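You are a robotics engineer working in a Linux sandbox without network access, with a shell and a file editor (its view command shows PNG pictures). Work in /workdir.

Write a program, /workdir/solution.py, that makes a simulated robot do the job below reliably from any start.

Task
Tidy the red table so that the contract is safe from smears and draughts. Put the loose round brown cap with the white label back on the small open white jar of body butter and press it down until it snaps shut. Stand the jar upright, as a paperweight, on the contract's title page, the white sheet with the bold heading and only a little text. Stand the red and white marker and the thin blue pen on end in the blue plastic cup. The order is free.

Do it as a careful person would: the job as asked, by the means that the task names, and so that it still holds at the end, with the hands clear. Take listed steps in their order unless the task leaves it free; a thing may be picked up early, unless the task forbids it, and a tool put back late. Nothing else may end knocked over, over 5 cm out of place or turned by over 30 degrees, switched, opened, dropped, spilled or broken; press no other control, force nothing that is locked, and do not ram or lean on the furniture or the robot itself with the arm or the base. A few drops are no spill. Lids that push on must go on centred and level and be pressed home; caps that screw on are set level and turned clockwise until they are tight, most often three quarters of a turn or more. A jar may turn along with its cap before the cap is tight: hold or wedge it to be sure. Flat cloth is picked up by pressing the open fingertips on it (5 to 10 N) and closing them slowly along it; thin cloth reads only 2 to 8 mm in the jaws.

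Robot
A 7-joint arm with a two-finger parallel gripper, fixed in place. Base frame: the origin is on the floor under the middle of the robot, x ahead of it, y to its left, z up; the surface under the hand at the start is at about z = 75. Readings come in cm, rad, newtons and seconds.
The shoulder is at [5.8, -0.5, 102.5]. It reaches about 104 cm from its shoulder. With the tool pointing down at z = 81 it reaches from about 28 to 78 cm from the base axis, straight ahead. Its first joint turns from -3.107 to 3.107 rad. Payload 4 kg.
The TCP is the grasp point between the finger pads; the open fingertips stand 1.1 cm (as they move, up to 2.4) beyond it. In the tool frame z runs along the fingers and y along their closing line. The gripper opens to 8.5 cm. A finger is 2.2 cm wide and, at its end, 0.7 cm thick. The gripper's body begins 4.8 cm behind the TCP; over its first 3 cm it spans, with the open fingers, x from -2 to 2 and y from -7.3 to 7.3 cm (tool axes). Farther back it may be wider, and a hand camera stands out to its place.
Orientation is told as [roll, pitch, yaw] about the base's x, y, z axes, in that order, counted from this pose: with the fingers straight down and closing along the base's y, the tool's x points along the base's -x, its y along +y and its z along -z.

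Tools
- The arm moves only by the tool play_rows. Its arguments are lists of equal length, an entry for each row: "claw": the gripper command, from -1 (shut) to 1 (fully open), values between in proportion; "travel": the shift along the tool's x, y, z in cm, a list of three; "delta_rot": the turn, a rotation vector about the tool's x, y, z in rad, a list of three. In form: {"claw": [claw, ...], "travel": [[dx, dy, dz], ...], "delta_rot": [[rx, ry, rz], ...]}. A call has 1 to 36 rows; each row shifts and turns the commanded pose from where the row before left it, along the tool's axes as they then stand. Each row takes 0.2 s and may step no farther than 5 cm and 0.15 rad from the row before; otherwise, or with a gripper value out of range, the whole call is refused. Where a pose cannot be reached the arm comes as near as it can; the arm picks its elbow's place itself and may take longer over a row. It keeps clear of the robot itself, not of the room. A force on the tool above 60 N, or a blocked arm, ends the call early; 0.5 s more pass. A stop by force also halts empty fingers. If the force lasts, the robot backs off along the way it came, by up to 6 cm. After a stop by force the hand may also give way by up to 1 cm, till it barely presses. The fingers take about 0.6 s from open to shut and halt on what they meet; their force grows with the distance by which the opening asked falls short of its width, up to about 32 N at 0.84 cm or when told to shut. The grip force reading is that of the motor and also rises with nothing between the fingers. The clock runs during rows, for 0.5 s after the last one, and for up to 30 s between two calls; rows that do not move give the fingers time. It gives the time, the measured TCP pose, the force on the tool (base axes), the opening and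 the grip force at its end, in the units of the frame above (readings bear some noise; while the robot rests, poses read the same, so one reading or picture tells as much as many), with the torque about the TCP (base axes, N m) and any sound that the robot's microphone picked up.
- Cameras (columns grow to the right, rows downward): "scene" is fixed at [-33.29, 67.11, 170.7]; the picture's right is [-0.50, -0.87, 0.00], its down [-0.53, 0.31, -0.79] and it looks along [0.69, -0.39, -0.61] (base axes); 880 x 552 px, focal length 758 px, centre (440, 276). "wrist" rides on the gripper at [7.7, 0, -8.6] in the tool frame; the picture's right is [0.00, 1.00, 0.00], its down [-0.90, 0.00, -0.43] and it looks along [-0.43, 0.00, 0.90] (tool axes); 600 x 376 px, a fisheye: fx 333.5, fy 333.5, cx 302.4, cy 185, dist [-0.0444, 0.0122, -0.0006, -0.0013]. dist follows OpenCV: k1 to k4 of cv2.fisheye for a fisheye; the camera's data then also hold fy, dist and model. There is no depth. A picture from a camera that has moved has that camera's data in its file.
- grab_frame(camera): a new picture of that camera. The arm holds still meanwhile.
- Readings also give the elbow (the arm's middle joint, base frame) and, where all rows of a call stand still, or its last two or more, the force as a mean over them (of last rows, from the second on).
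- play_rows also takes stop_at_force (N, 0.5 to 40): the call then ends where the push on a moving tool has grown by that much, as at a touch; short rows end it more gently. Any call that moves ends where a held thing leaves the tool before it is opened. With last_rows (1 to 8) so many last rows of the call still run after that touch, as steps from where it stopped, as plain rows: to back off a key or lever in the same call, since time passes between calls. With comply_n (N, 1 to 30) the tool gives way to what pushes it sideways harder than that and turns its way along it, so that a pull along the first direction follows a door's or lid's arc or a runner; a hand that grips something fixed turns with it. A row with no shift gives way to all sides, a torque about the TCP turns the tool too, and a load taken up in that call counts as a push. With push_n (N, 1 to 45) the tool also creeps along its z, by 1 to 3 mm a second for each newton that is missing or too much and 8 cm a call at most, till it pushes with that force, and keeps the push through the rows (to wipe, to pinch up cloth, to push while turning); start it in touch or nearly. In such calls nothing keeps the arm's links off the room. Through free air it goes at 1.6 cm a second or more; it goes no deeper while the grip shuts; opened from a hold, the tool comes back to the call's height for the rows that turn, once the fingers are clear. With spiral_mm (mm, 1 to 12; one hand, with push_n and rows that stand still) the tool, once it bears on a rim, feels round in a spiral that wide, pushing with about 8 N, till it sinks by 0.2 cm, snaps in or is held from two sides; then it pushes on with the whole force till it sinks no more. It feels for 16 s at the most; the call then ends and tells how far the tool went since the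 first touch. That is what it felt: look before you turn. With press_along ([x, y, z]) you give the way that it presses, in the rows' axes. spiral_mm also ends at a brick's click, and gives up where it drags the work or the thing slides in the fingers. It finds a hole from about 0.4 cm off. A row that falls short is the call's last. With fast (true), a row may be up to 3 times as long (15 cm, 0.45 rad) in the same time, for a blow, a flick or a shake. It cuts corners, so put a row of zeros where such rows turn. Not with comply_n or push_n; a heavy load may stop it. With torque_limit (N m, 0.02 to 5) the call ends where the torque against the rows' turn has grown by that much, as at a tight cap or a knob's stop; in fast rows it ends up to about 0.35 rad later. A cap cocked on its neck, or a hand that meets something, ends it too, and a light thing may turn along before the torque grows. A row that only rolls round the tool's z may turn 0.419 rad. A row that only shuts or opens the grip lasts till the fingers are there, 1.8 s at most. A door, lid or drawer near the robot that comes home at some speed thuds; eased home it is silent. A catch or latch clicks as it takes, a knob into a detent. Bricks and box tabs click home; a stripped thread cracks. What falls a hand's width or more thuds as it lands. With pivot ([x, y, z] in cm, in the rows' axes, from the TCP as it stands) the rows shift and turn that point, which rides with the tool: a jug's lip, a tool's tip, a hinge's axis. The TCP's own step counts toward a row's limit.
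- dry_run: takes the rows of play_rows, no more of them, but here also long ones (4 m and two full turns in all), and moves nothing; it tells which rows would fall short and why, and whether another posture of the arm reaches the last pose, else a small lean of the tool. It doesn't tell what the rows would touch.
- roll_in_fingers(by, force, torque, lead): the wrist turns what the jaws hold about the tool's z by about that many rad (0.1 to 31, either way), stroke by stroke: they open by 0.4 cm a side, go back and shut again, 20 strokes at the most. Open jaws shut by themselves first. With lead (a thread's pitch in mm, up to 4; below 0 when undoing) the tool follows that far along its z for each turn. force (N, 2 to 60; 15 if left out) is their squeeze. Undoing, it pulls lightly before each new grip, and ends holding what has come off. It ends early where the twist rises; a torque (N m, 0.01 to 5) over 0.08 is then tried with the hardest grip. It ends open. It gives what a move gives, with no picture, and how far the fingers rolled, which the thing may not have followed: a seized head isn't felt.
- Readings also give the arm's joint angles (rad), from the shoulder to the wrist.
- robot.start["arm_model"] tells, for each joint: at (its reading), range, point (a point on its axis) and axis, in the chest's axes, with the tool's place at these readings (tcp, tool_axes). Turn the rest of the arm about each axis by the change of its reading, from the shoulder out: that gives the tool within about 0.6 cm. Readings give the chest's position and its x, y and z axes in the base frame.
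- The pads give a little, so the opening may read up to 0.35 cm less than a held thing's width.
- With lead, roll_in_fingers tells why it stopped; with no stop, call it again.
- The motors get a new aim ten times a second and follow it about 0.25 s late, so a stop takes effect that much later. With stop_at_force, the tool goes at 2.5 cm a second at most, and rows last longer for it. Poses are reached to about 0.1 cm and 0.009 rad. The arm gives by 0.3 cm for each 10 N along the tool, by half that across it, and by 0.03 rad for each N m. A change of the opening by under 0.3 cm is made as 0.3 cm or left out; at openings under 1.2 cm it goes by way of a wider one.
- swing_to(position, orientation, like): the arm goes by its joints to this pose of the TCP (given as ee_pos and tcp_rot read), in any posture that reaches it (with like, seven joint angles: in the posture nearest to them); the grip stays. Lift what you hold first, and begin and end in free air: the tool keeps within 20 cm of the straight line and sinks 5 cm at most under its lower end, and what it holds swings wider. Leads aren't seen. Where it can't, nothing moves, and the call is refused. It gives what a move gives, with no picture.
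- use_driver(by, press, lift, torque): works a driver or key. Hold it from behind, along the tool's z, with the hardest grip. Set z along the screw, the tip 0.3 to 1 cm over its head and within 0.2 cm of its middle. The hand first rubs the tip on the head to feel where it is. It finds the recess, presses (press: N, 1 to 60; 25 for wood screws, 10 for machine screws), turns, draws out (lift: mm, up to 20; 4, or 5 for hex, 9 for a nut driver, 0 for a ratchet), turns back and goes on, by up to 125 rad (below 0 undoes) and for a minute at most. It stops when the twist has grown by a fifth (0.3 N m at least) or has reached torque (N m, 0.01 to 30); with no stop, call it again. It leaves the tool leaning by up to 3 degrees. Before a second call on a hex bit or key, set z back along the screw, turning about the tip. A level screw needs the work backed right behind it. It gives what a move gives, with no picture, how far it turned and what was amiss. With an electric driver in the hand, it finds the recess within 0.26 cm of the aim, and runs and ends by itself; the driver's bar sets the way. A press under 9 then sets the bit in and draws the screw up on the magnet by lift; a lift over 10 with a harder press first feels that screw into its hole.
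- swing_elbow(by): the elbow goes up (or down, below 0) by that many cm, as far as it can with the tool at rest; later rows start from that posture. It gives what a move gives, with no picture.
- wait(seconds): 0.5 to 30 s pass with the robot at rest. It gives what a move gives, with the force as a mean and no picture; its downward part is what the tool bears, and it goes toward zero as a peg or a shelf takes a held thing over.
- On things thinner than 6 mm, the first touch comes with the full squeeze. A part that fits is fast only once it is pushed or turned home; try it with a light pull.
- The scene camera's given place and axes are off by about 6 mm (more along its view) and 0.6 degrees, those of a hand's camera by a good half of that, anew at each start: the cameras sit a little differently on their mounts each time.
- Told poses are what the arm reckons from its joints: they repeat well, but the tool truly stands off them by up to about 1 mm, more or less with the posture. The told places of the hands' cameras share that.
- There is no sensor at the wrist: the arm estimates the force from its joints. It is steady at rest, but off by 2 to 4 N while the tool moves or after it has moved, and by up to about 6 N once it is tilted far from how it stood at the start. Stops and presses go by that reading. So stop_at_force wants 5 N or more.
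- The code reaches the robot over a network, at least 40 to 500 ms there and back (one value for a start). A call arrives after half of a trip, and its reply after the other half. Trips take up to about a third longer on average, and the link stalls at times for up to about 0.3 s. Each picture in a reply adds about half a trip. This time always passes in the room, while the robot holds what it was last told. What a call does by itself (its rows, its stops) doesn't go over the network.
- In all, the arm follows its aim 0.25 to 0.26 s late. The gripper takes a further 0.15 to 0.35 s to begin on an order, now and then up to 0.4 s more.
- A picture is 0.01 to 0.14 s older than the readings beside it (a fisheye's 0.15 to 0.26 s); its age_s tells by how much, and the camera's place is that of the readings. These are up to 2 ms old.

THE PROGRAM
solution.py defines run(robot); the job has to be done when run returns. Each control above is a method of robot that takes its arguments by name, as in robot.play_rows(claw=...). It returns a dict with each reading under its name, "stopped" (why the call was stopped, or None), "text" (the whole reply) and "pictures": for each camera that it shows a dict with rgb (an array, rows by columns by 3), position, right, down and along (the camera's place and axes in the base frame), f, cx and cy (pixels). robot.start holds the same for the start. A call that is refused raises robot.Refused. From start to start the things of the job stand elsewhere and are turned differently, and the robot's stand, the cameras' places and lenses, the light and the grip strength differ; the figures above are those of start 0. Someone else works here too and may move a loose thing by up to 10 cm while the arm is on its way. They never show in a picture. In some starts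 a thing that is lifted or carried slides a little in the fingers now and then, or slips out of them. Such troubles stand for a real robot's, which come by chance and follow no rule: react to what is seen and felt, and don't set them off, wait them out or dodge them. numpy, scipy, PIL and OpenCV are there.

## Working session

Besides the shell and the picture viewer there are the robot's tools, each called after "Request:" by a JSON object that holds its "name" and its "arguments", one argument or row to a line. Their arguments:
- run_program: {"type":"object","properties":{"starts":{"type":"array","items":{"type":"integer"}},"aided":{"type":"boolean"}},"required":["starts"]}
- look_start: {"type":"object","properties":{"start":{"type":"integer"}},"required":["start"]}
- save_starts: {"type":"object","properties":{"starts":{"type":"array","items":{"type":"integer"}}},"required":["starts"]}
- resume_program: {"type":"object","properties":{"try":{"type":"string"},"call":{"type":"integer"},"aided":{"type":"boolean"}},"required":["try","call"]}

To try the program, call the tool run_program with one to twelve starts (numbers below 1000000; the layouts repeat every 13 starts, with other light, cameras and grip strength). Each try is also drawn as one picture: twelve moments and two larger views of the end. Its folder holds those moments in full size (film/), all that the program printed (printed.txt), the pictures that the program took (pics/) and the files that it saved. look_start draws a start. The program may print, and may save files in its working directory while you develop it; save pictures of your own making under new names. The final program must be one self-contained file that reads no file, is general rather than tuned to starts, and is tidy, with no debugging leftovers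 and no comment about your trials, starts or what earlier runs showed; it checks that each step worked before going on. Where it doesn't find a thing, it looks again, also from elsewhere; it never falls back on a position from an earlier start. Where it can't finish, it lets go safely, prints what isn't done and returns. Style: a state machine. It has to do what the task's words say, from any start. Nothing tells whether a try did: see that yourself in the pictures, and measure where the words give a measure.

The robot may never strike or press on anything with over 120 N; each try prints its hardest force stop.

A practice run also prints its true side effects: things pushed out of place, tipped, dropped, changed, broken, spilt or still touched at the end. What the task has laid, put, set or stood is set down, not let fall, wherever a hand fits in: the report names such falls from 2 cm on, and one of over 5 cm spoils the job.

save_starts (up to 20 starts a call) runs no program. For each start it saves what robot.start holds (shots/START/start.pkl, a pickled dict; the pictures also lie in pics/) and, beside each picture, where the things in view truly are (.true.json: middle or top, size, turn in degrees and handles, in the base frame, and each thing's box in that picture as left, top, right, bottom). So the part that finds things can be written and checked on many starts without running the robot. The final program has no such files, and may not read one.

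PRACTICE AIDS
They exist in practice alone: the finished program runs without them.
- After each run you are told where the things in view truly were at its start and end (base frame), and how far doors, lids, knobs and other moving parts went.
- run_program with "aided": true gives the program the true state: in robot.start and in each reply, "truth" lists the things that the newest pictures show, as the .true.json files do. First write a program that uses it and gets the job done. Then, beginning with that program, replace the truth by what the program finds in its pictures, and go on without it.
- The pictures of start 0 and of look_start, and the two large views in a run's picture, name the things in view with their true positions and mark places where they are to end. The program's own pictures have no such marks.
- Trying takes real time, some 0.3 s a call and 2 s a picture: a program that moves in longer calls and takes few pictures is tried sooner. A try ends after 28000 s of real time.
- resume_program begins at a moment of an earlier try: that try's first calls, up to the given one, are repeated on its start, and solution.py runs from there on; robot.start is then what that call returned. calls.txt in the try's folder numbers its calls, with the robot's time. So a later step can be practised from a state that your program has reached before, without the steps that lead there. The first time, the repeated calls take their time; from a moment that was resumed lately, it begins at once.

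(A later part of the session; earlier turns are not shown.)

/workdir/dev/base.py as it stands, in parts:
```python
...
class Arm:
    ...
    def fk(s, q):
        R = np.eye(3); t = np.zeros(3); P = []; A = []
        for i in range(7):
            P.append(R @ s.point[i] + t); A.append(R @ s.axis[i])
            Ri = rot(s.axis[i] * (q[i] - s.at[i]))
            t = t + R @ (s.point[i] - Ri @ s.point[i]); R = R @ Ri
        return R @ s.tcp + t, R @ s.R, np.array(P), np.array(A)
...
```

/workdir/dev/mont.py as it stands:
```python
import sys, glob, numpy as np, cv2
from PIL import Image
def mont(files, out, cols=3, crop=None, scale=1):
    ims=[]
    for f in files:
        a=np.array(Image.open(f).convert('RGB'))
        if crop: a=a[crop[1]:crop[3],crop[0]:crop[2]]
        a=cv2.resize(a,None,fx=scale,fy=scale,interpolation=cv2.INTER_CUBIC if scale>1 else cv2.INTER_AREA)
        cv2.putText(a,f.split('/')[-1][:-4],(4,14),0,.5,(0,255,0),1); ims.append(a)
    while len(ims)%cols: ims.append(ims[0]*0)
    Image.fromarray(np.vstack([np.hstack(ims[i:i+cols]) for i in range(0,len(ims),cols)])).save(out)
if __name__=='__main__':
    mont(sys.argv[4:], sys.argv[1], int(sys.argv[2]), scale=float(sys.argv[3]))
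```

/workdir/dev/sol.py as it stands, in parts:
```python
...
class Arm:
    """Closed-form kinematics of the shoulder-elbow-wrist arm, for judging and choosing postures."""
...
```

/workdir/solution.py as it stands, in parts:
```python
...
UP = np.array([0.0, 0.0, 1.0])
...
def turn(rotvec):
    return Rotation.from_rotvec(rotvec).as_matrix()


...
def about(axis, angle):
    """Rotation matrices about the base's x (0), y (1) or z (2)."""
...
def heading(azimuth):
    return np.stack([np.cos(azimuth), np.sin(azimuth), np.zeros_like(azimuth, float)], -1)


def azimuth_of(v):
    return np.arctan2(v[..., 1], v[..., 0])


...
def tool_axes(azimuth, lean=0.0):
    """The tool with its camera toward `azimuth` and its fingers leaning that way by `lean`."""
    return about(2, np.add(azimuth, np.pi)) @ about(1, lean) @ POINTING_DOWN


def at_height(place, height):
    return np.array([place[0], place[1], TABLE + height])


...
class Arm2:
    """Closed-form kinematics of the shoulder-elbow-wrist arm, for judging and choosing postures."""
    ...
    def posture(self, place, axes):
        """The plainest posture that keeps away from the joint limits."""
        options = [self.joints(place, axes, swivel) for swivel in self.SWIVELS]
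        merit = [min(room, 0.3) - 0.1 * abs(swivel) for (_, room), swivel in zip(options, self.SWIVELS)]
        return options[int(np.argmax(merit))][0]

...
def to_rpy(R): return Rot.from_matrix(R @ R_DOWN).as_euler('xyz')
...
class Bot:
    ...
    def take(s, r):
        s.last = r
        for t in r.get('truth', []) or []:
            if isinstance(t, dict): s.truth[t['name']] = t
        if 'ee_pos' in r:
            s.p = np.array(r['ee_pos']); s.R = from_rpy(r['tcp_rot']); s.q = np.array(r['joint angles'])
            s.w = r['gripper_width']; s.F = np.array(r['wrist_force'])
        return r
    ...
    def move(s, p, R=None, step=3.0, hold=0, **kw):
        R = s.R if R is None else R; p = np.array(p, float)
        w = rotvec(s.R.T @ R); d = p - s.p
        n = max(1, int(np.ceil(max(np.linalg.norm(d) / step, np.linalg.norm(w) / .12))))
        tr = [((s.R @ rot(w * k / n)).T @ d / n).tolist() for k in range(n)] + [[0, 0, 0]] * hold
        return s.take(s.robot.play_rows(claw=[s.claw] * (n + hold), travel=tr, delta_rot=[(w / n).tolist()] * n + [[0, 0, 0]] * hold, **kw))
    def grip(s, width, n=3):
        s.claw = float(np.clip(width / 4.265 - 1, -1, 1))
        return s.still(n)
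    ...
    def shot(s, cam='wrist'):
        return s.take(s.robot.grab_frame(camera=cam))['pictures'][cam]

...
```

Request:
{"name": "run_program", "arguments": {
  "starts": [13],
  "aided": true
}}

```text
start 13: the program ran to its end; ended at 163 s after 113 calls; force stops 0; side effects: none; picture: runs/006_start13/film.png
truly, at the start (base frame, cm): body butter jar middle [51.4, 16.7, 77.5], turned 169.0 degrees; title contract sheet middle [60.2, 53.5, 75.1], its own corners [[57.9, 35.5, 75.1], [76.4, 45.3, 75.1], [62.5, 71.5, 75.1], [44.0, 61.7, 75.0]], 100% lying open; marker pen middle [65.0, -2.8, 75.9], turned -74.0 degrees; cup blue top [67.1, 12.2, 75.9], turned -47.0 degrees; pen middle [55.5, -7.9, 75.4], turned 101.0 degrees; plain toilet roll middle [70.0, -19.0, 79.9], turned -150.0 degrees; plain toilet roll middle [69.0, -31.0, 79.9], turned 0.0 degrees; jar cap middle [47.0, -1.0, 75.5], turned 0.0 degrees; plain toilet roll middle [82.0, -19.5, 79.9], turned -80.0 degrees; plain toilet roll middle [81.0, -32.0, 79.9], turned 70.0 degrees; plastic cup middle [67.1, 12.2, 78.8], turned -47.0 degrees; wrapped toilet roll middle [83.0, 5.0, 79.9], turned -15.0 degrees
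truly, at the end (base frame, cm): body butter jar middle [50.4, 16.5, 77.5], turned 169.0 degrees; title contract sheet middle [60.2, 53.5, 75.1], its own corners [[57.9, 35.5, 75.1], [76.4, 45.3, 75.1], [62.5, 71.5, 75.1], [44.0, 61.7, 75.0]], 100% lying open; marker pen middle [65.0, -2.8, 75.9], turned -74.0 degrees; cup blue top [67.0, 12.2, 75.9], turned -47.0 degrees; pen middle [68.7, 10.4, 82.0], turned 137.0 degrees; plastic cup middle [67.0, 12.2, 78.8], turned -47.0 degrees; jar cap middle [50.4, 16.5, 79.8], turned 0.0 degrees; wrapped toilet roll middle [83.0, 5.0, 79.9], turned -15.0 degrees; wrapped toilet roll middle [95.0, 7.0, 79.9], turned -65.0 degrees; wrapped toilet roll middle [95.0, 19.0, 79.9], turned -40.0 degrees; plain toilet roll middle [69.7, -19.7, 79.9], turned -154.0 degrees; mirror middle [45.8, 36.8, 76.1], turned 22.0 degrees; tissue strip middle [87.0, 31.5, 75.0], its own corners [[72.2, 26.1, 75.0], [102.2, 27.1, 75.0], [101.8, 36.9, 75.0], [71.8, 35.9, 75.0]], 100% lying open; wrapped toilet roll middle [95.0, -5.0, 79.9], turned -90.0 degrees; plain toilet roll middle [82.0, -19.5, 79.9], turned -80.0 degrees
 marker pen {'centre': [65.0, -2.8, 75.9], 'yaw': -74.0, 'tilt': 0, 'foot_top_z': [75.0, 76.8]}
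floor [63.82 14.66 87.78] [63.65 14.71 86.81] F [1.2 3.7 1.9] w 0.0 False None
     marker pen {'centre': [65.0, -2.8, 75.9], 'yaw': -74.0, 'tilt': 0, 'foot_top_z': [75.0, 76.8]}
     plastic cup {'centre': [67.1, 12.2, 78.8], 'yaw': -47.0, 'tilt': 0, 'foot_top_z': [75.0, 82.5]}
     marker pen {'centre': [65.0, -2.8, 75.9], 'yaw': -74.0, 'tilt': 0, 'foot_top_z': [75.0, 76.8]}
     marker pen {'centre': [65.0, -2.8, 75.9], 'yaw': -74.0, 'tilt': 0, 'foot_top_z': [75.0, 76.8]}
     plastic cup {'centre': [67.1, 12.2, 78.8], 'yaw': -47.0, 'tilt': 0, 'foot_top_z': [75.0, 82.5]}
  q [ 0.21  0.41 -0.    1.52  0.01  0.77 -0.02] [ 0.21  0.41  0.01  1.52 -0.    0.77 -0.  ]
     marker pen {'centre': [65.0, -2.8, 75.9], 'yaw': -74.0, 'tilt': 0, 'foot_top_z': [75.0, 76.8]}
     plastic cup {'centre': [67.1, 12.2, 78.8], 'yaw': -47.0, 'tilt': 0, 'foot_top_z': [75.0, 82.5]}
  q [-0.43  0.74 -0.    1.17 -0.28  1.44 -0.88] [-0.43  0.74  0.02  1.17 -0.29  1.44 -0.87]
     pen {'centre': [55.5, -7.9, 75.4], 'yaw': 101.0, 'tilt': 23, 'foot_top_z': [74.7, 76.1]}
table [ 56.68 -13.97  77.7 ] [ 56.72 -13.88  77.62] F [-1.7  2.1  1.4] w 2.65 True None
grip [ 56.73 -13.91  77.69] F [0.7 1.5 1.1] w 0.73 False None
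lift [ 56.74 -13.9   91.75] F [-0.7  1.9  2. ] w 0.73 False None
     pen {'centre': [55.5, -7.9, 89.4], 'yaw': 101.0, 'tilt': 22, 'foot_top_z': [88.7, 90.1]}
  q [-0.06  0.35 -0.    2.46  0.44 -0.78 -0.4 ] [-0.08  0.35 -0.03  2.45  0.43 -0.78 -0.39]
     pen {'centre': [58.4, 8.1, 91.9], 'yaw': 134.0, 'tilt': 87, 'foot_top_z': [84.3, 99.6]}
floor [67.88  8.69 89.17] [68.08  8.7  89.68] F [1.9 2.  2.5] w 0.73 True None
     pen {'centre': [69.3, 10.2, 83.4], 'yaw': 137.0, 'tilt': 87, 'foot_top_z': [75.8, 91.1]}
     plastic cup {'centre': [67.0, 12.2, 78.8], 'yaw': -47.0, 'tilt': 0, 'foot_top_z': [75.0, 82.5]}
     pen {'centre': [68.7, 10.4, 82.0], 'yaw': 137.0, 'tilt': 80, 'foot_top_z': [75.6, 88.4]}
     pen {'centre': [68.7, 10.4, 82.0], 'yaw': 137.0, 'tilt': 80, 'foot_top_z': [75.6, 88.4]}
     plastic cup {'centre': [67.0, 12.2, 78.8], 'yaw': -47.0, 'tilt': 0, 'foot_top_z': [75.0, 82.5]}
  q [ 0.21  0.41 -0.    1.52  0.01  0.77 -0.02] [ 0.19  0.41 -0.03  1.52  0.03  0.77 -0.04]
     pen {'centre': [68.7, 10.4, 82.0], 'yaw': 137.0, 'tilt': 80, 'foot_top_z': [75.6, 88.4]}
     plastic cup {'centre': [67.0, 12.2, 78.8], 'yaw': -47.0, 'tilt': 0, 'foot_top_z': [75.0, 82.5]}
```

```bash
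cd /workdir/runs/006_start13; head -48 printed.txt | cut -c1-140; python3 -c "
import sys; sys.path.insert(0,'/workdir/dev')
from mont import *
w=sorted(glob.glob('pics/*wrist.png')); s=sorted(glob.glob('pics/*scene.png'))
mont([w[i] for i in (-14,-7,-6,-5,-4,-3,-2,-1,4)],'/tmp/w.png',3,None,.9)
mont([s[i] for i in (-14,-7,-5,-4,-1)],'/tmp/s.png',5,(330,100,690,400),.9)
a,b=Image.open('/tmp/w.png'),Image.open('/tmp/s.png'); Image.fromarray(np.vstack([a,b])).save('/tmp/w.png')
"
```

```text
  q [-0.02  0.38 -0.    1.82  0.    0.94  0.02] [-0.03  0.38  0.    1.82  0.    0.94  0.03]
     jar cap {'centre': [52.2, 16.7, 81.6], 'yaw': 0.0, 'tilt': 0, 'foot_top_z': [81.1, 82.1]}
     body butter jar {'centre': [51.4, 16.7, 77.5], 'yaw': 169.0, 'tilt': 0, 'foot_top_z': [75.0, 79.9]}
touch 0.8 [52.3  16.67 81.72] F [-0.2 -0.8  2.1] w 7.21 True None
push [52.49 16.73 81.43] F [-4.  -1.3 24.2] w 7.21 False None
     jar cap {'centre': [52.4, 16.7, 80.1], 'yaw': 0.0, 'tilt': 10, 'foot_top_z': [79.0, 81.2]}
     body butter jar {'centre': [51.4, 16.7, 77.4], 'yaw': 169.0, 'tilt': 0, 'foot_top_z': [75.0, 79.9]}
     jar cap {'centre': [51.9, 16.7, 81.7], 'yaw': 0.0, 'tilt': 11, 'foot_top_z': [80.5, 82.8]}
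     body butter jar {'centre': [51.4, 16.7, 77.5], 'yaw': 169.0, 'tilt': 0, 'foot_top_z': [75.0, 79.9]}
touch 0.6 [51.99 16.73 81.53] F [-0.1  0.8  3. ] w 7.21 True None
push [52.14 16.81 81.44] F [-3.9  0.1 24.3] w 7.21 False None
     jar cap {'centre': [52.1, 16.8, 80.1], 'yaw': 0.0, 'tilt': 9, 'foot_top_z': [79.1, 81.2]}
     body butter jar {'centre': [51.5, 16.7, 77.4], 'yaw': 169.0, 'tilt': 0, 'foot_top_z': [75.0, 79.9]}
     jar cap {'centre': [51.8, 16.7, 81.7], 'yaw': 0.0, 'tilt': 10, 'foot_top_z': [80.6, 82.8]}
     body butter jar {'centre': [51.4, 16.7, 77.5], 'yaw': 169.0, 'tilt': 0, 'foot_top_z': [75.0, 79.9]}
touch 0.45 [51.89 16.64 81.66] F [-0.2  0.   5.7] w 7.21 True None
push [51.99 16.69 81.42] F [-5.4 -1.7 25.9] w 7.21 False None
     jar cap {'centre': [51.9, 16.7, 80.1], 'yaw': 0.0, 'tilt': 8, 'foot_top_z': [79.1, 81.1]}
     body butter jar {'centre': [51.5, 16.7, 77.4], 'yaw': 169.0, 'tilt': 0, 'foot_top_z': [75.0, 79.9]}
     jar cap {'centre': [51.4, 16.7, 81.7], 'yaw': 0.0, 'tilt': 8, 'foot_top_z': [80.7, 82.7]}
     body butter jar {'centre': [51.3, 16.7, 77.5], 'yaw': 169.0, 'tilt': 0, 'foot_top_z': [75.0, 79.9]}
touch 0.3 [51.65 16.69 81.6 ] F [-0.5  2.6  6.2] w 7.21 True None
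push [51.64 16.72 81.12] F [-4.7 -0.9 24.3] w 7.21 False snap
     jar cap {'centre': [51.6, 16.7, 79.8], 'yaw': 0.0, 'tilt': 0, 'foot_top_z': [79.3, 80.3]}
     body butter jar {'centre': [51.6, 16.7, 77.4], 'yaw': 168.0, 'tilt': 0, 'foot_top_z': [75.0, 79.9]}
     jar cap {'centre': [51.5, 16.6, 81.8], 'yaw': 0.0, 'tilt': 1, 'foot_top_z': [81.3, 82.3]}
     body butter jar {'centre': [51.5, 16.6, 79.4], 'yaw': 168.0, 'tilt': 1, 'foot_top_z': [76.9, 81.9]}
touch 0.2 [51.65 16.59 81.15] F [-1.2 -0.6  1.8] w 7.21 True None
push [51.79 16.65 81.1 ] F [-5.5 -2.3 23.9] w 7.21 False None
     jar cap {'centre': [51.7, 16.7, 79.8], 'yaw': 0.0, 'tilt': 0, 'foot_top_z': [79.3, 80.3]}
     body butter jar {'centre': [51.7, 16.7, 77.4], 'yaw': 168.0, 'tilt': 0, 'foot_top_z': [75.0, 79.9]}
     jar cap {'centre': [51.5, 16.6, 81.7], 'yaw': 0.0, 'tilt': 1, 'foot_top_z': [81.2, 82.2]}
     body butter jar {'centre': [51.5, 16.6, 79.3], 'yaw': 168.0, 'tilt': 1, 'foot_top_z': [76.8, 81.8]}
touch 0.1 [51.64 16.6  81.14] F [ 0.3 -0.7  3.2] w 7.21 True None
push [51.76 16.62 81.1 ] F [-2.5 -2.3 23.3] w 7.21 False None
     jar cap {'centre': [51.7, 16.6, 79.8], 'yaw': 0.0, 'tilt': 0, 'foot_top_z': [79.3, 80.3]}
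     body butter jar {'centre': [51.7, 16.6, 77.4], 'yaw': 168.0, 'tilt': 0, 'foot_top_z': [75.0, 79.9]}
  q [-0.35  1.11  0.    0.51 -0.46  1.85 -1.  ] [-0.35  1.1   0.    0.51 -0.46  1.84 -0.99]
     marker pen {'centre': [65.0, -2.8, 75.9], 'yaw': -74.0, 'tilt': 0, 'foot_top_z': [75.0, 76.8]}
table [66.47 -7.92 77.66] [66.74 -7.94 80.19] F [-0.6  2.6  5. ] w 3.59 True None
grip [66.84 -7.82 80.4 ] F [-0.5  3.   7. ] w 0.0 False None
lift [66.78 -8.15 94.24] F [1.5 1.3 1.4] w 0.0 False None
     marker pen {'centre': [65.0, -2.8, 75.9], 'yaw': -74.0, 'tilt': 0, 'foot_top_z': [75.0, 76.8]}
  q [ 0.44  0.25  0.    2.42 -0.61 -0.5   0.54] [ 0.45  0.25  0.02  2.42 -0.6  -0.5   0.52]
     marker pen {'centre': [65.0, -2.8, 75.9], 'yaw': -74.0, 'tilt': 0, 'foot_top_z': [75.0, 76.8]}
floor [63.82 14.66 87.78] [63.65 14.71 86.81] F [1.2 3.7 1.9] w 0.0 False None
     marker pen {'centre': [65.0, -2.8, 75.9], 'yaw': -74.0, 'tilt': 0, 'foot_top_z': [75.0, 76.8]}
     plastic cup {'centre': [67.1, 12.2, 78.8], 'yaw': -47.0, 'tilt': 0, 'foot_top_z': [75.0, 82.5]}
```

View /tmp/w.png

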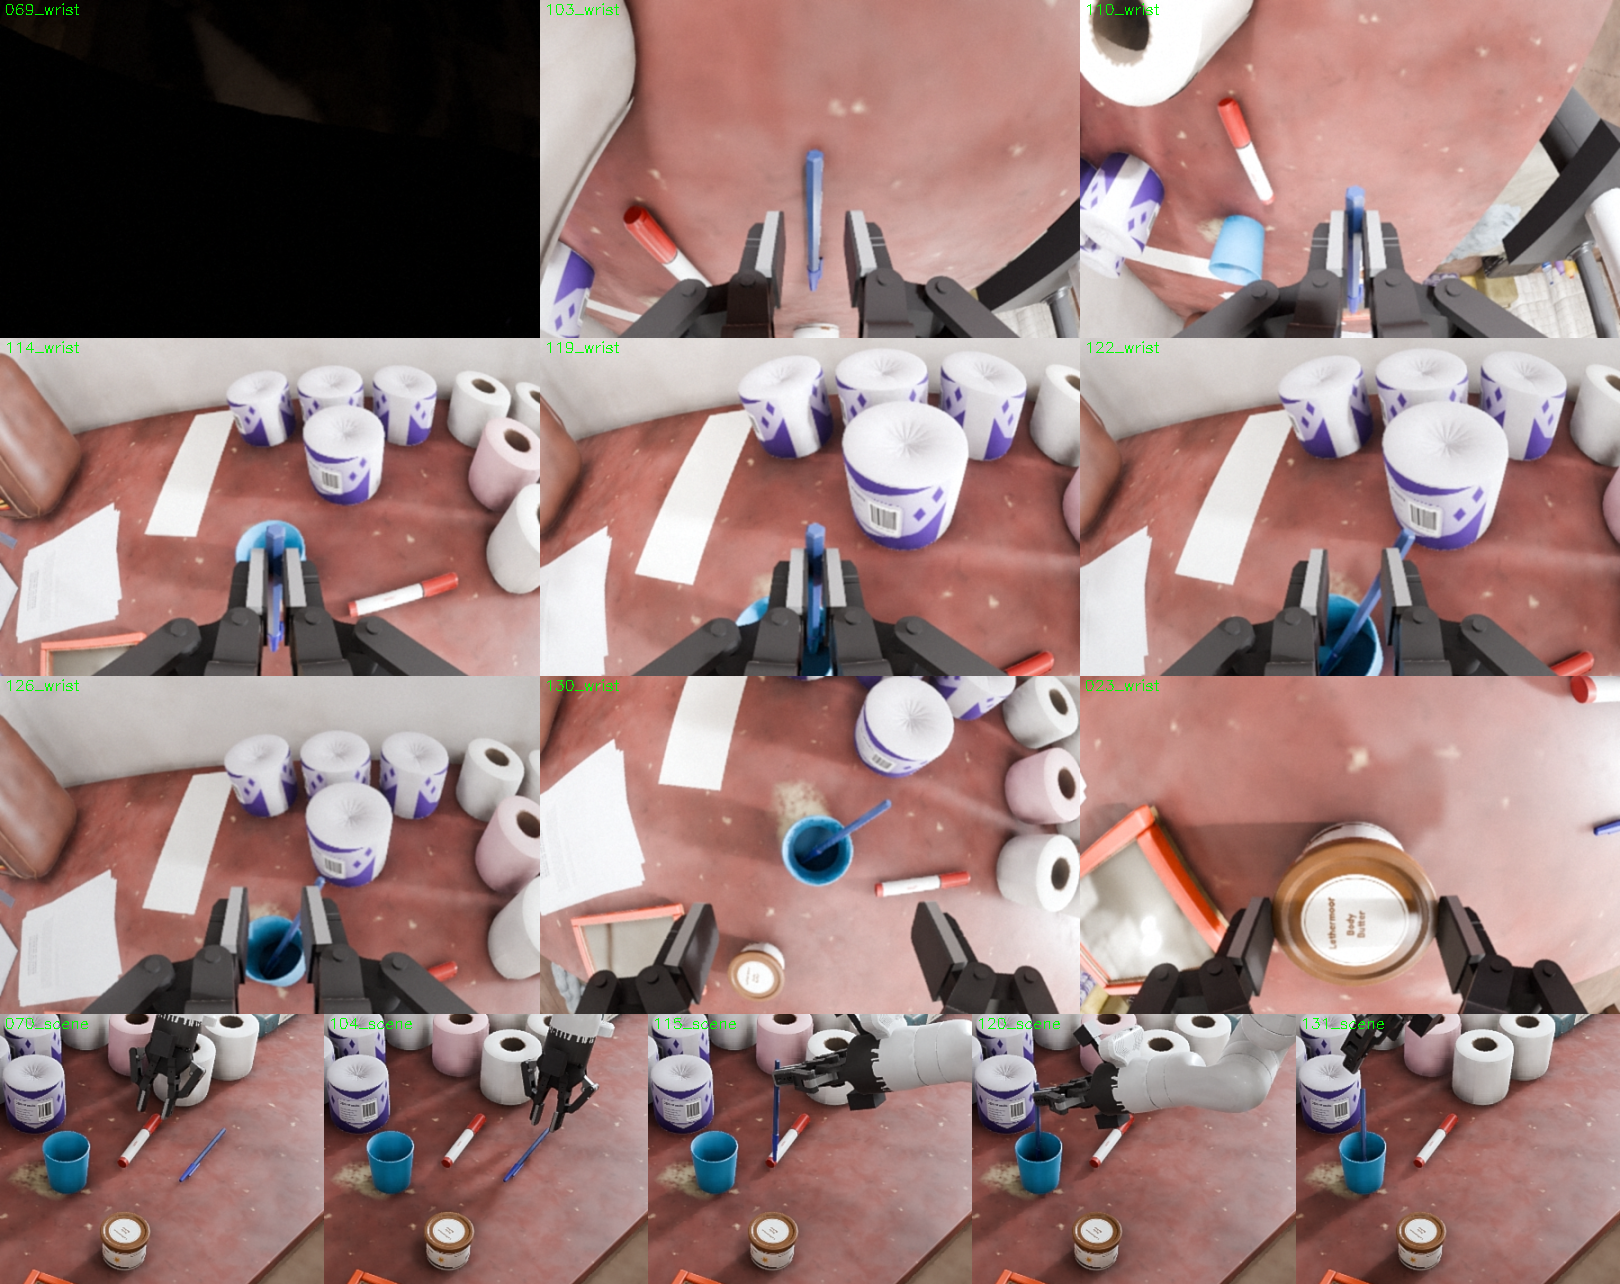

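```bash
cd /workdir && sed -i '/^def run(robot):/,$d' solution.py && cat >> solution.py <<'EOF'
def run(robot):
    np.set_printoptions(precision=2, suppress=True)
    b = Bot(robot); A = Arm2(robot.start)
    rng = np.random.default_rng(int(abs(robot.start['ee_pos'][0] * 1000 + robot.start['ee_pos'][1] * 100)))
    def sw(p, R):
        p = np.array(p, float); q = A.posture(p, R)
        b.take(robot.swing_to(position=p.tolist(), orientation=to_rpy(R).tolist(), like=q.tolist()))
    def tr(tag, n):
        b.shot(); t = b.truth[n]; print('   ', tag, np.array(t['centre'])[:2] - C('plastic cup')[:2], t['centre'][2], t['foot_top_z'], 'cup', C('plastic cup') - cup)
    C = lambda n: np.array(b.truth[n]['centre'])
    sw([55, 0, 105], tool_axes(0, .44)); b.shot()
    cup = C('plastic cup'); ca = np.arctan2(cup[1], cup[0] - 6)
    for n, L, r, al, g, side in (('marker pen', 13.5, .9, .4, 11, 1), ('pen', 15.3, .42, .35, 13, -1)):
        c = C(n); u = heading(np.radians(b.truth[n]['yaw']))
        if u[1] < 0: u = -u
        if n == 'marker pen': u = -u
        ua = azimuth_of(u); R = tool_axes(ua + np.pi, -al)
        G = at_height(c + u * (L / 2 - g), r); hc = .12 + .95 * np.sin(al)
        p = G - R[:, 2] * (2.4 - (r - hc) / np.cos(al))
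        b.grip(2 * r + 1.8); sw(p + [0, 0, 16], R); b.move(p + [0, 0, 2], R); b.move(p - [0, 0, .6], R, step=.15, stop_at_force=5)
        b.move(b.p + [0, 0, .12], R); b.grip(0)
        tip = b.R.T @ (G + u * g - b.p); d = b.R.T @ u
        b.move(b.p + [0, 0, 14], R)
        lam = np.radians(rng.choice([6, 8, 11, 15])); fa = ca + side * .7
        psi = fa
        Rp = turn(np.cross(UP, heading(psi)) * lam) @ about(2, fa + np.pi) @ about(1, np.pi / 2) @ about(2, -ua) @ R
        t = 3.3 - r - .08 - 6.65 * np.tan(lam)
        T = at_height(cup + heading(psi) * t, .85); pp = T - Rp @ tip
        print(n, 'lam', np.degrees(lam), 'foot', t, 'w', b.w)
        sw(pp + [0, 0, 9] - heading(psi) * .8, Rp); b.move(pp + [0, 0, .4] - heading(psi) * .8, Rp, step=1); b.move(pp + [0, 0, .4], Rp, step=.3)
        b.move(pp + [0, 0, -1], Rp, step=.1, stop_at_force=5); print('   floor', b.p - pp, bool(b.last['stopped'])); tr('held', n)
        w0 = b.w
        for w in (w0 + .4, w0 + 1.2): b.grip(w)
        tr('open', n); b.move(b.p - Rp[:, 2] * 6, Rp, step=1); b.move(b.p + [0, 0, 8], Rp); tr('away', n)
        sw([cup[0] - 3, cup[1], 102], tool_axes(ca, .44)); b.grip(8.5); robot.wait(seconds=20); tr('late', n)
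    tr('late', 'marker pen')
EOF
```

```text
(no output)
```

Request:
{"name": "run_program", "arguments": {
  "starts": [0,13,26,39],
  "aided": true
}}

```text
start 0: the program crashed; ended at 27 s after 10 calls; force stops 0; side effects: marker table is still touched; picture: runs/007_start0/film.png
truly, at the start (base frame, cm): body butter jar middle [51.4, 16.7, 77.5], turned 169.0 degrees; title contract sheet middle [60.2, 53.5, 75.1], its own corners [[57.9, 35.5, 75.1], [76.4, 45.3, 75.1], [62.5, 71.5, 75.1], [44.0, 61.7, 75.0]], 100% lying open; marker pen middle [65.0, -2.8, 75.9], turned -74.0 degrees; cup blue top [67.1, 12.2, 75.9], turned -47.0 degrees; pen middle [55.5, -7.9, 75.4], turned 101.0 degrees; plain toilet roll middle [69.0, -31.0, 79.9], turned 0.0 degrees; plain toilet roll middle [70.0, -19.0, 79.9], turned -150.0 degrees; plain toilet roll middle [81.0, -32.0, 79.9], turned 70.0 degrees; jar cap middle [47.0, -1.0, 75.5], turned 0.0 degrees; plain toilet roll middle [82.0, -19.5, 79.9], turned -80.0 degrees; roll wrapper turntable middle [79.0, -54.0, 80.7], turned to 0.0 degrees (shut 0.0, open 360.0)
truly, at the end (base frame, cm): body butter jar middle [51.4, 16.7, 77.5], turned 169.0 degrees; title contract sheet middle [60.2, 53.5, 75.1], its own corners [[57.9, 35.5, 75.1], [76.4, 45.3, 75.1], [62.5, 71.5, 75.1], [44.0, 61.7, 75.0]], 100% lying open; marker pen middle [64.8, -2.9, 89.9], turned -74.0 degrees; cup blue top [67.1, 12.2, 75.9], turned -47.0 degrees; pen middle [55.5, -7.9, 75.4], turned 101.0 degrees; plastic cup middle [67.1, 12.2, 78.8], turned -47.0 degrees; wrapped toilet roll middle [83.0, 5.0, 79.9], turned -15.0 degrees; jar cap middle [47.0, -1.0, 75.5], turned 0.0 degrees; plain toilet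 roll middle [70.0, -19.0, 79.9], turned -150.0 degrees; plain toilet roll middle [82.0, -19.5, 79.9], turned -80.0 degrees; wrapped toilet roll middle [95.0, 7.0, 79.9], turned -65.0 degrees; wrapped toilet roll middle [95.0, -5.0, 79.9], turned -90.0 degrees; plain toilet roll middle [69.0, -31.0, 79.9], turned 0.0 degrees; wrapped toilet roll middle [95.0, 19.0, 79.9], turned -40.0 degrees; plain toilet roll middle [95.0, -19.0, 79.9], turned -10.0 degrees; plain toilet roll middle [81.0, -32.0, 79.9], turned 70.0 degrees
truly, parts that move: roll wrapper turntable turns from 0 (shut) to 360 (open) degrees: 0 at the start, 0 to 0 on the way, 0 at the end
marker pen lam 6.000000000000001 foot 1.6210568354832513 w 1.68
Traceback (most recent call last):
  File "solution.py", line 427, in run
    sw(pp + [0, 0, 9] - heading(psi) * .8, Rp); b.move(pp + [0, 0, .4] - heading(psi) * .8, Rp, step=1); b.move(pp + [0, 0, .4], Rp, step=.3)
    ~~^^^^^^^^^^^^^^^^^^^^^^^^^^^^^^^^^^^^^^^^
  File "solution.py", line 404, in sw
    b.take(robot.swing_to(position=p.tolist(), orientation=to_rpy(R).tolist(), like=q.tolist()))
           ~~~~~~~~~~~~~~^^^^^^^^^^^^^^^^^^^^^^^^^^^^^^^^^^^^^^^^^^^^^^^^^^^^^^^^^^^^^^^^^^^^^^
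Refused: it found no way there; nothing moved

start 13: the program ran to its end; ended at 142 s after 47 calls; force stops 0; side effects: none; picture: runs/007_start13/film.png
truly, at the start (base frame, cm): body butter jar middle [51.4, 16.7, 77.5], turned 169.0 degrees; title contract sheet middle [60.2, 53.5, 75.1], its own corners [[57.9, 35.5, 75.1], [76.4, 45.3, 75.1], [62.5, 71.5, 75.1], [44.0, 61.7, 75.0]], 100% lying open; marker pen middle [65.0, -2.8, 75.9], turned -74.0 degrees; cup blue top [67.1, 12.2, 75.9], turned -47.0 degrees; pen middle [55.5, -7.9, 75.4], turned 101.0 degrees; plain toilet roll middle [70.0, -19.0, 79.9], turned -150.0 degrees; plain toilet roll middle [69.0, -31.0, 79.9], turned 0.0 degrees; jar cap middle [47.0, -1.0, 75.5], turned 0.0 degrees; plain toilet roll middle [82.0, -19.5, 79.9], turned -80.0 degrees; plain toilet roll middle [81.0, -32.0, 79.9], turned 70.0 degrees; plastic cup middle [67.1, 12.2, 78.8], turned -47.0 degrees; wrapped toilet roll middle [83.0, 5.0, 79.9], turned -15.0 degrees
truly, at the end (base frame, cm): body butter jar middle [51.4, 16.7, 77.5], turned 169.0 degrees; title contract sheet middle [60.2, 53.5, 75.1], its own corners [[57.9, 35.5, 75.1], [76.4, 45.3, 75.1], [62.5, 71.5, 75.1], [44.0, 61.7, 75.0]], 100% lying open; marker pen middle [68.5, 14.2, 82.6], turned -131.0 degrees; cup blue top [67.1, 12.2, 75.9], turned -47.0 degrees; pen middle [57.1, 0.5, 75.4], turned 99.0 degrees; plastic cup middle [67.1, 12.2, 78.8], turned -47.0 degrees; wrapped toilet roll middle [83.0, 5.0, 79.9], turned -15.0 degrees; jar cap middle [47.0, -1.0, 75.5], turned 0.0 degrees; wrapped toilet roll middle [95.0, 7.0, 79.9], turned -65.0 degrees; wrapped toilet roll middle [95.0, 19.0, 79.9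], turned -40.0 degrees; plain toilet roll middle [70.0, -19.0, 79.9], turned -150.0 degrees; tissue strip middle [87.0, 31.5, 75.0], its own corners [[72.2, 26.1, 75.0], [102.2, 27.1, 75.0], [101.8, 36.9, 75.0], [71.8, 35.9, 75.0]], 100% lying open; mirror middle [45.8, 36.8, 76.1], turned 22.0 degrees; wrapped toilet roll middle [95.0, -5.0, 79.9], turned -90.0 degrees; plain toilet roll middle [82.0, -19.5, 79.9], turned -80.0 degrees
marker pen lam 11.0 foot 1.0273709442341719 w 1.67
   floor [ 0.06 -0.    0.17] True
    held [1.4 1.9] 82.7 [75.9, 89.5] cup [0. 0. 0.]
    open [1.4 1.9] 82.7 [75.9, 89.5] cup [0. 0. 0.]
    away [1.4 1.9] 82.7 [75.9, 89.5] cup [0. 0. 0.]
    late [1.4 1.9] 82.7 [75.9, 89.5] cup [0. 0. 0.]
pen lam 14.999999999999998 foot 1.0181378703330337 w 0.0
   floor [ 0.06  0.05 -1.05] False
    held [-10.  -11.7] 75.4 [74.7, 76.1] cup [0. 0. 0.]
    open [-10.  -11.7] 75.4 [74.7, 76.1] cup [0. 0. 0.]
    away [-10.  -11.7] 75.4 [74.7, 76.1] cup [0. 0. 0.]
    late [-10.  -11.7] 75.4 [74.7, 76.1] cup [0. 0. 0.]
    late [1.4 2. ] 82.6 [75.8, 89.4] cup [0. 0. 0.]

start 26: the program crashed; ended at 87 s after 32 calls; force stops 0; side effects: pen is still touched; picture: runs/007_start26/film.png
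truly, at the start (base frame, cm): body butter jar middle [51.4, 16.7, 77.5], turned 169.0 degrees; title contract sheet middle [60.2, 53.5, 75.1], its own corners [[57.9, 35.5, 75.1], [76.4, 45.3, 75.1], [62.5, 71.5, 75.1], [44.0, 61.7, 75.0]], 100% lying open; marker pen middle [65.0, -2.8, 75.9], turned -74.0 degrees; cup blue top [67.1, 12.2, 75.9], turned -47.0 degrees; pen middle [55.5, -7.9, 75.4], turned 101.0 degrees; plain toilet roll middle [69.0, -31.0, 79.9], turned 0.0 degrees; plain toilet roll middle [70.0, -19.0, 79.9], turned -150.0 degrees; jar cap middle [47.0, -1.0, 75.5], turned 0.0 degrees; plain toilet roll middle [81.0, -32.0, 79.9], turned 70.0 degrees; plain toilet roll middle [82.0, -19.5, 79.9], turned -80.0 degrees
truly, at the end (base frame, cm): body butter jar middle [51.4, 16.7, 77.5], turned 169.0 degrees; title contract sheet middle [60.2, 53.5, 75.1], its own corners [[57.9, 35.5, 75.1], [76.4, 45.3, 75.1], [62.5, 71.5, 75.1], [44.0, 61.7, 75.0]], 100% lying open; marker pen middle [68.1, 13.7, 81.8], turned -130.0 degrees; cup blue top [67.3, 12.1, 75.9], turned -47.0 degrees; pen middle [55.5, -7.9, 89.4], turned 101.0 degrees; plain toilet roll middle [70.0, -19.0, 79.9], turned -150.0 degrees; jar cap middle [47.0, -1.0, 75.5], turned 0.0 degrees; plain toilet roll middle [69.0, -31.0, 79.9], turned 0.0 degrees; plain toilet roll middle [82.0, -19.5, 79.9], turned -80.0 degrees; plastic cup middle [67.3, 12.1, 78.8], turned -47.0 degrees; plain toilet roll middle [81.0, -32.0, 79.9], turned 70.0 degrees; wrapped toilet roll middle [83.0, 5.0, 79.9], turned -15.0 degrees; plain toilet roll middle [95.0, -19.0, 79.9], turned -10.0 degrees; wrapped toilet roll middle [95.0, -5.0, 79.9], turned -90.0 degrees; plain toilet roll middle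 [94.0, -31.0, 79.9], turned 140.0 degrees
marker pen lam 14.999999999999998 foot 0.5381378703330337 w 1.68
   floor [0.   0.02 0.31] True
    held [1.1 1.9] 82.6 [75.8, 89.4] cup [0.2 0.  0. ]
    open [0.8 1.6] 81.8 [75.7, 87.9] cup [ 0.2 -0.1  0. ]
    away [0.8 1.6] 81.8 [75.7, 87.9] cup [ 0.2 -0.1  0. ]
    late [0.8 1.6] 81.8 [75.7, 87.9] cup [ 0.2 -0.1  0. ]
pen lam 6.000000000000001 foot 2.1010568354832513 w 0.71
Traceback (most recent call last):
  File "solution.py", line 427, in run
    sw(pp + [0, 0, 9] - heading(psi) * .8, Rp); b.move(pp + [0, 0, .4] - heading(psi) * .8, Rp, step=1); b.move(pp + [0, 0, .4], Rp, step=.3)
    ~~^^^^^^^^^^^^^^^^^^^^^^^^^^^^^^^^^^^^^^^^
  File "solution.py", line 404, in sw
    b.take(robot.swing_to(position=p.tolist(), orientation=to_rpy(R).tolist(), like=q.tolist()))
           ~~~~~~~~~~~~~~^^^^^^^^^^^^^^^^^^^^^^^^^^^^^^^^^^^^^^^^^^^^^^^^^^^^^^^^^^^^^^^^^^^^^^
Refused: it found no way there; nothing moved

start 39: the program ran to its end; ended at 140 s after 47 calls; force stops 0; side effects: none; picture: runs/007_start39/film.png
truly, at the start (base frame, cm): body butter jar middle [51.4, 16.7, 77.5], turned 169.0 degrees; title contract sheet middle [60.2, 53.5, 75.1], its own corners [[57.9, 35.5, 75.1], [76.4, 45.3, 75.1], [62.5, 71.5, 75.1], [44.0, 61.7, 75.0]], 100% lying open; marker pen middle [65.0, -2.8, 75.9], turned -74.0 degrees; cup blue top [67.1, 12.2, 75.9], turned -47.0 degrees; pen middle [55.5, -7.9, 75.4], turned 101.0 degrees; mirror middle [45.8, 36.8, 76.1], turned 22.0 degrees
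truly, at the end (base frame, cm): body butter jar middle [51.4, 16.7, 77.5], turned 169.0 degrees; title contract sheet middle [60.2, 53.5, 75.1], its own corners [[57.9, 35.5, 75.1], [76.4, 45.3, 75.1], [62.5, 71.5, 75.1], [44.0, 61.7, 75.0]], 100% lying open; marker pen middle [68.3, 14.3, 82.6], turned -133.0 degrees; cup blue top [67.1, 12.2, 75.9], turned -47.0 degrees; pen middle [69.3, 11.2, 82.1], turned 161.0 degrees; plastic cup middle [67.1, 12.2, 78.8], turned -47.0 degrees; wrapped toilet roll middle [83.0, 5.0, 79.9], turned -15.0 degrees; jar cap middle [47.0, -1.0, 75.5], turned 0.0 degrees; wrapped toilet roll middle [95.0, 7.0, 79.9], turned -65.0 degrees; wrapped toilet roll middle [95.0, 19.0, 79.9], turned -40.0 degrees; plain toilet roll middle [70.0, -19.0, 79.9], turned -150.0 degrees; mirror middle [45.8, 36.8, 76.1], turned 22.0 degrees; tissue strip middle [87.0, 31.5, 75.0], its own corners [[72.2, 26.1, 75.0], [102.2, 27.1, 75.0], [101.8, 36.9, 75.0], [71.8, 35.9, 75.0]], 100% lying open; wrapped toilet roll middle [95.0, -5.0, 79.9], turned -90.0 degrees; plain toilet roll middle [82.0, -19.5, 79.9], turned -80.0 degrees
marker pen lam 14.999999999999998 foot 0.5381378703330337 w 1.68
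   floor [0.02 0.04 0.32] True
    held [1.3 1.9] 82.6 [75.8, 89.4] cup [0.  0.1 0. ]
    open [1.4 2. ] 82.6 [75.8, 89.3] cup [0. 0. 0.]
    away [1.4 2. ] 82.6 [75.8, 89.3] cup [0. 0. 0.]
    late [1.4 2. ] 82.6 [75.8, 89.3] cup [0. 0. 0.]
pen lam 14.999999999999998 foot 1.0181378703330337 w 0.77
   floor [ 0.11 -0.01  0.15] True
    held [ 2.8 -1.5] 83.4 [75.8, 91.1] cup [0. 0. 0.]
    open [ 2.2 -1. ] 82.1 [75.7, 88.4] cup [0. 0. 0.]
    away [ 2.2 -1. ] 82.1 [75.7, 88.4] cup [0. 0. 0.]
    late [ 2.2 -1. ] 82.1 [75.7, 88.4] cup [0. 0. 0.]
    late [1.2 2.1] 82.6 [75.9, 89.4] cup [0. 0. 0.]
```

```bash
cd /workdir; cat > /tmp/t.py <<'EOF'
import sys; sys.path.insert(0,'/workdir/dev')
from sol import *
import base, pickle
np.set_printoptions(precision=2,suppress=True,linewidth=200)
d=pickle.load(open('/workdir/shots/13/start.pkl','rb')); A=Arm(d); B=base.Arm(d)
cup=np.array([67.1,12.2,0]); ca=np.arctan2(12.2,61.1)
for n,c,yaw,L,r,al,g,side,lams in (('m',[65,-2.8,0],-74,13.5,.9,.4,11,1,(6,11,15)),('p',[55.5,-7.9,0],101,15.3,.42,.35,13,-1,(6,15))):
  for lam in np.radians(lams):
    u=heading(np.radians(yaw)); ua=azimuth_of(u); R=tool_axes(ua+np.pi,-al)
    G=at_height(c+u*(L/2-g),r); p=G-R[:,2]*2.2; tip=R.T@(G+u*g-p); fa=ca+side*.7
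    Rp=turn(np.cross(UP,heading(fa))*lam)@about(2,fa+np.pi)@about(1,np.pi/2)@about(2,-ua)@R
    pp=at_height(cup+heading(fa)*.5,9.85)-Rp@tip
    q0=A.posture(p+[0,0,14],R); q1=A.posture(pp,Rp)
    P=np.array([B.fk(q0+(q1-q0)*s)[0] for s in np.linspace(0,1,21)])
    print(n,np.degrees(lam).round(),q0,q1,'zmin',P[:,2].min().round(1),P[[0,-1],2],'dev',np.linalg.norm(P-np.linspace(P[0],P[-1],21),axis=1).max().round(1))
EOF
python3 /tmp/t.py; cat runs/007_start13/calls.txt | sed -n 22,36p
```

```text
m 6.0 [ 0.25  0.72 -0.    1.3   0.44  1.14  1.41] [-0.21  0.64 -0.    1.82  1.57 -0.9  -0.8 ] zmin 91.9 [91.92 96.83] dev 17.1
m 11.0 [ 0.25  0.72 -0.    1.3   0.44  1.14  1.41] [-0.16  0.62 -0.    1.76 -1.44  0.82  2.16] zmin 87.6 [91.92 96.9 ] dev 12.2
m 15.0 [ 0.25  0.72 -0.    1.3   0.44  1.14  1.41] [-0.12  0.61 -0.    1.7  -1.32  0.77  2.01] zmin 88.1 [91.92 96.86] dev 10.7
p 6.0 [-0.43  0.76  0.    1.21 -0.29  1.39 -0.86] [ 0.61  0.63 -0.    1.82 -1.54 -0.94  0.79] zmin 90.8 [91.5  98.77] dev 21.5
p 15.0 [-0.43  0.76  0.    1.21 -0.29  1.39 -0.86] [ 0.52  0.59  0.    1.71  1.37  0.8  -2.04] zmin 89.1 [91.5  98.65] dev 11.8
22 54.4 s play_rows
23 75.1 s wait
24 75.2 s grab_frame
25 77.2 s play_rows
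26 80.6 s swing_to
27 82.2 s play_rows
28 86.6 s play_rows
29 87.7 s play_rows
30 89.4 s play_rows
31 91.0 s play_rows
32 96.7 s swing_to
33 99.1 s play_rows
34 100.4 s play_rows
35 104.2 s play_rows
36 104.3 s grab_frame
```

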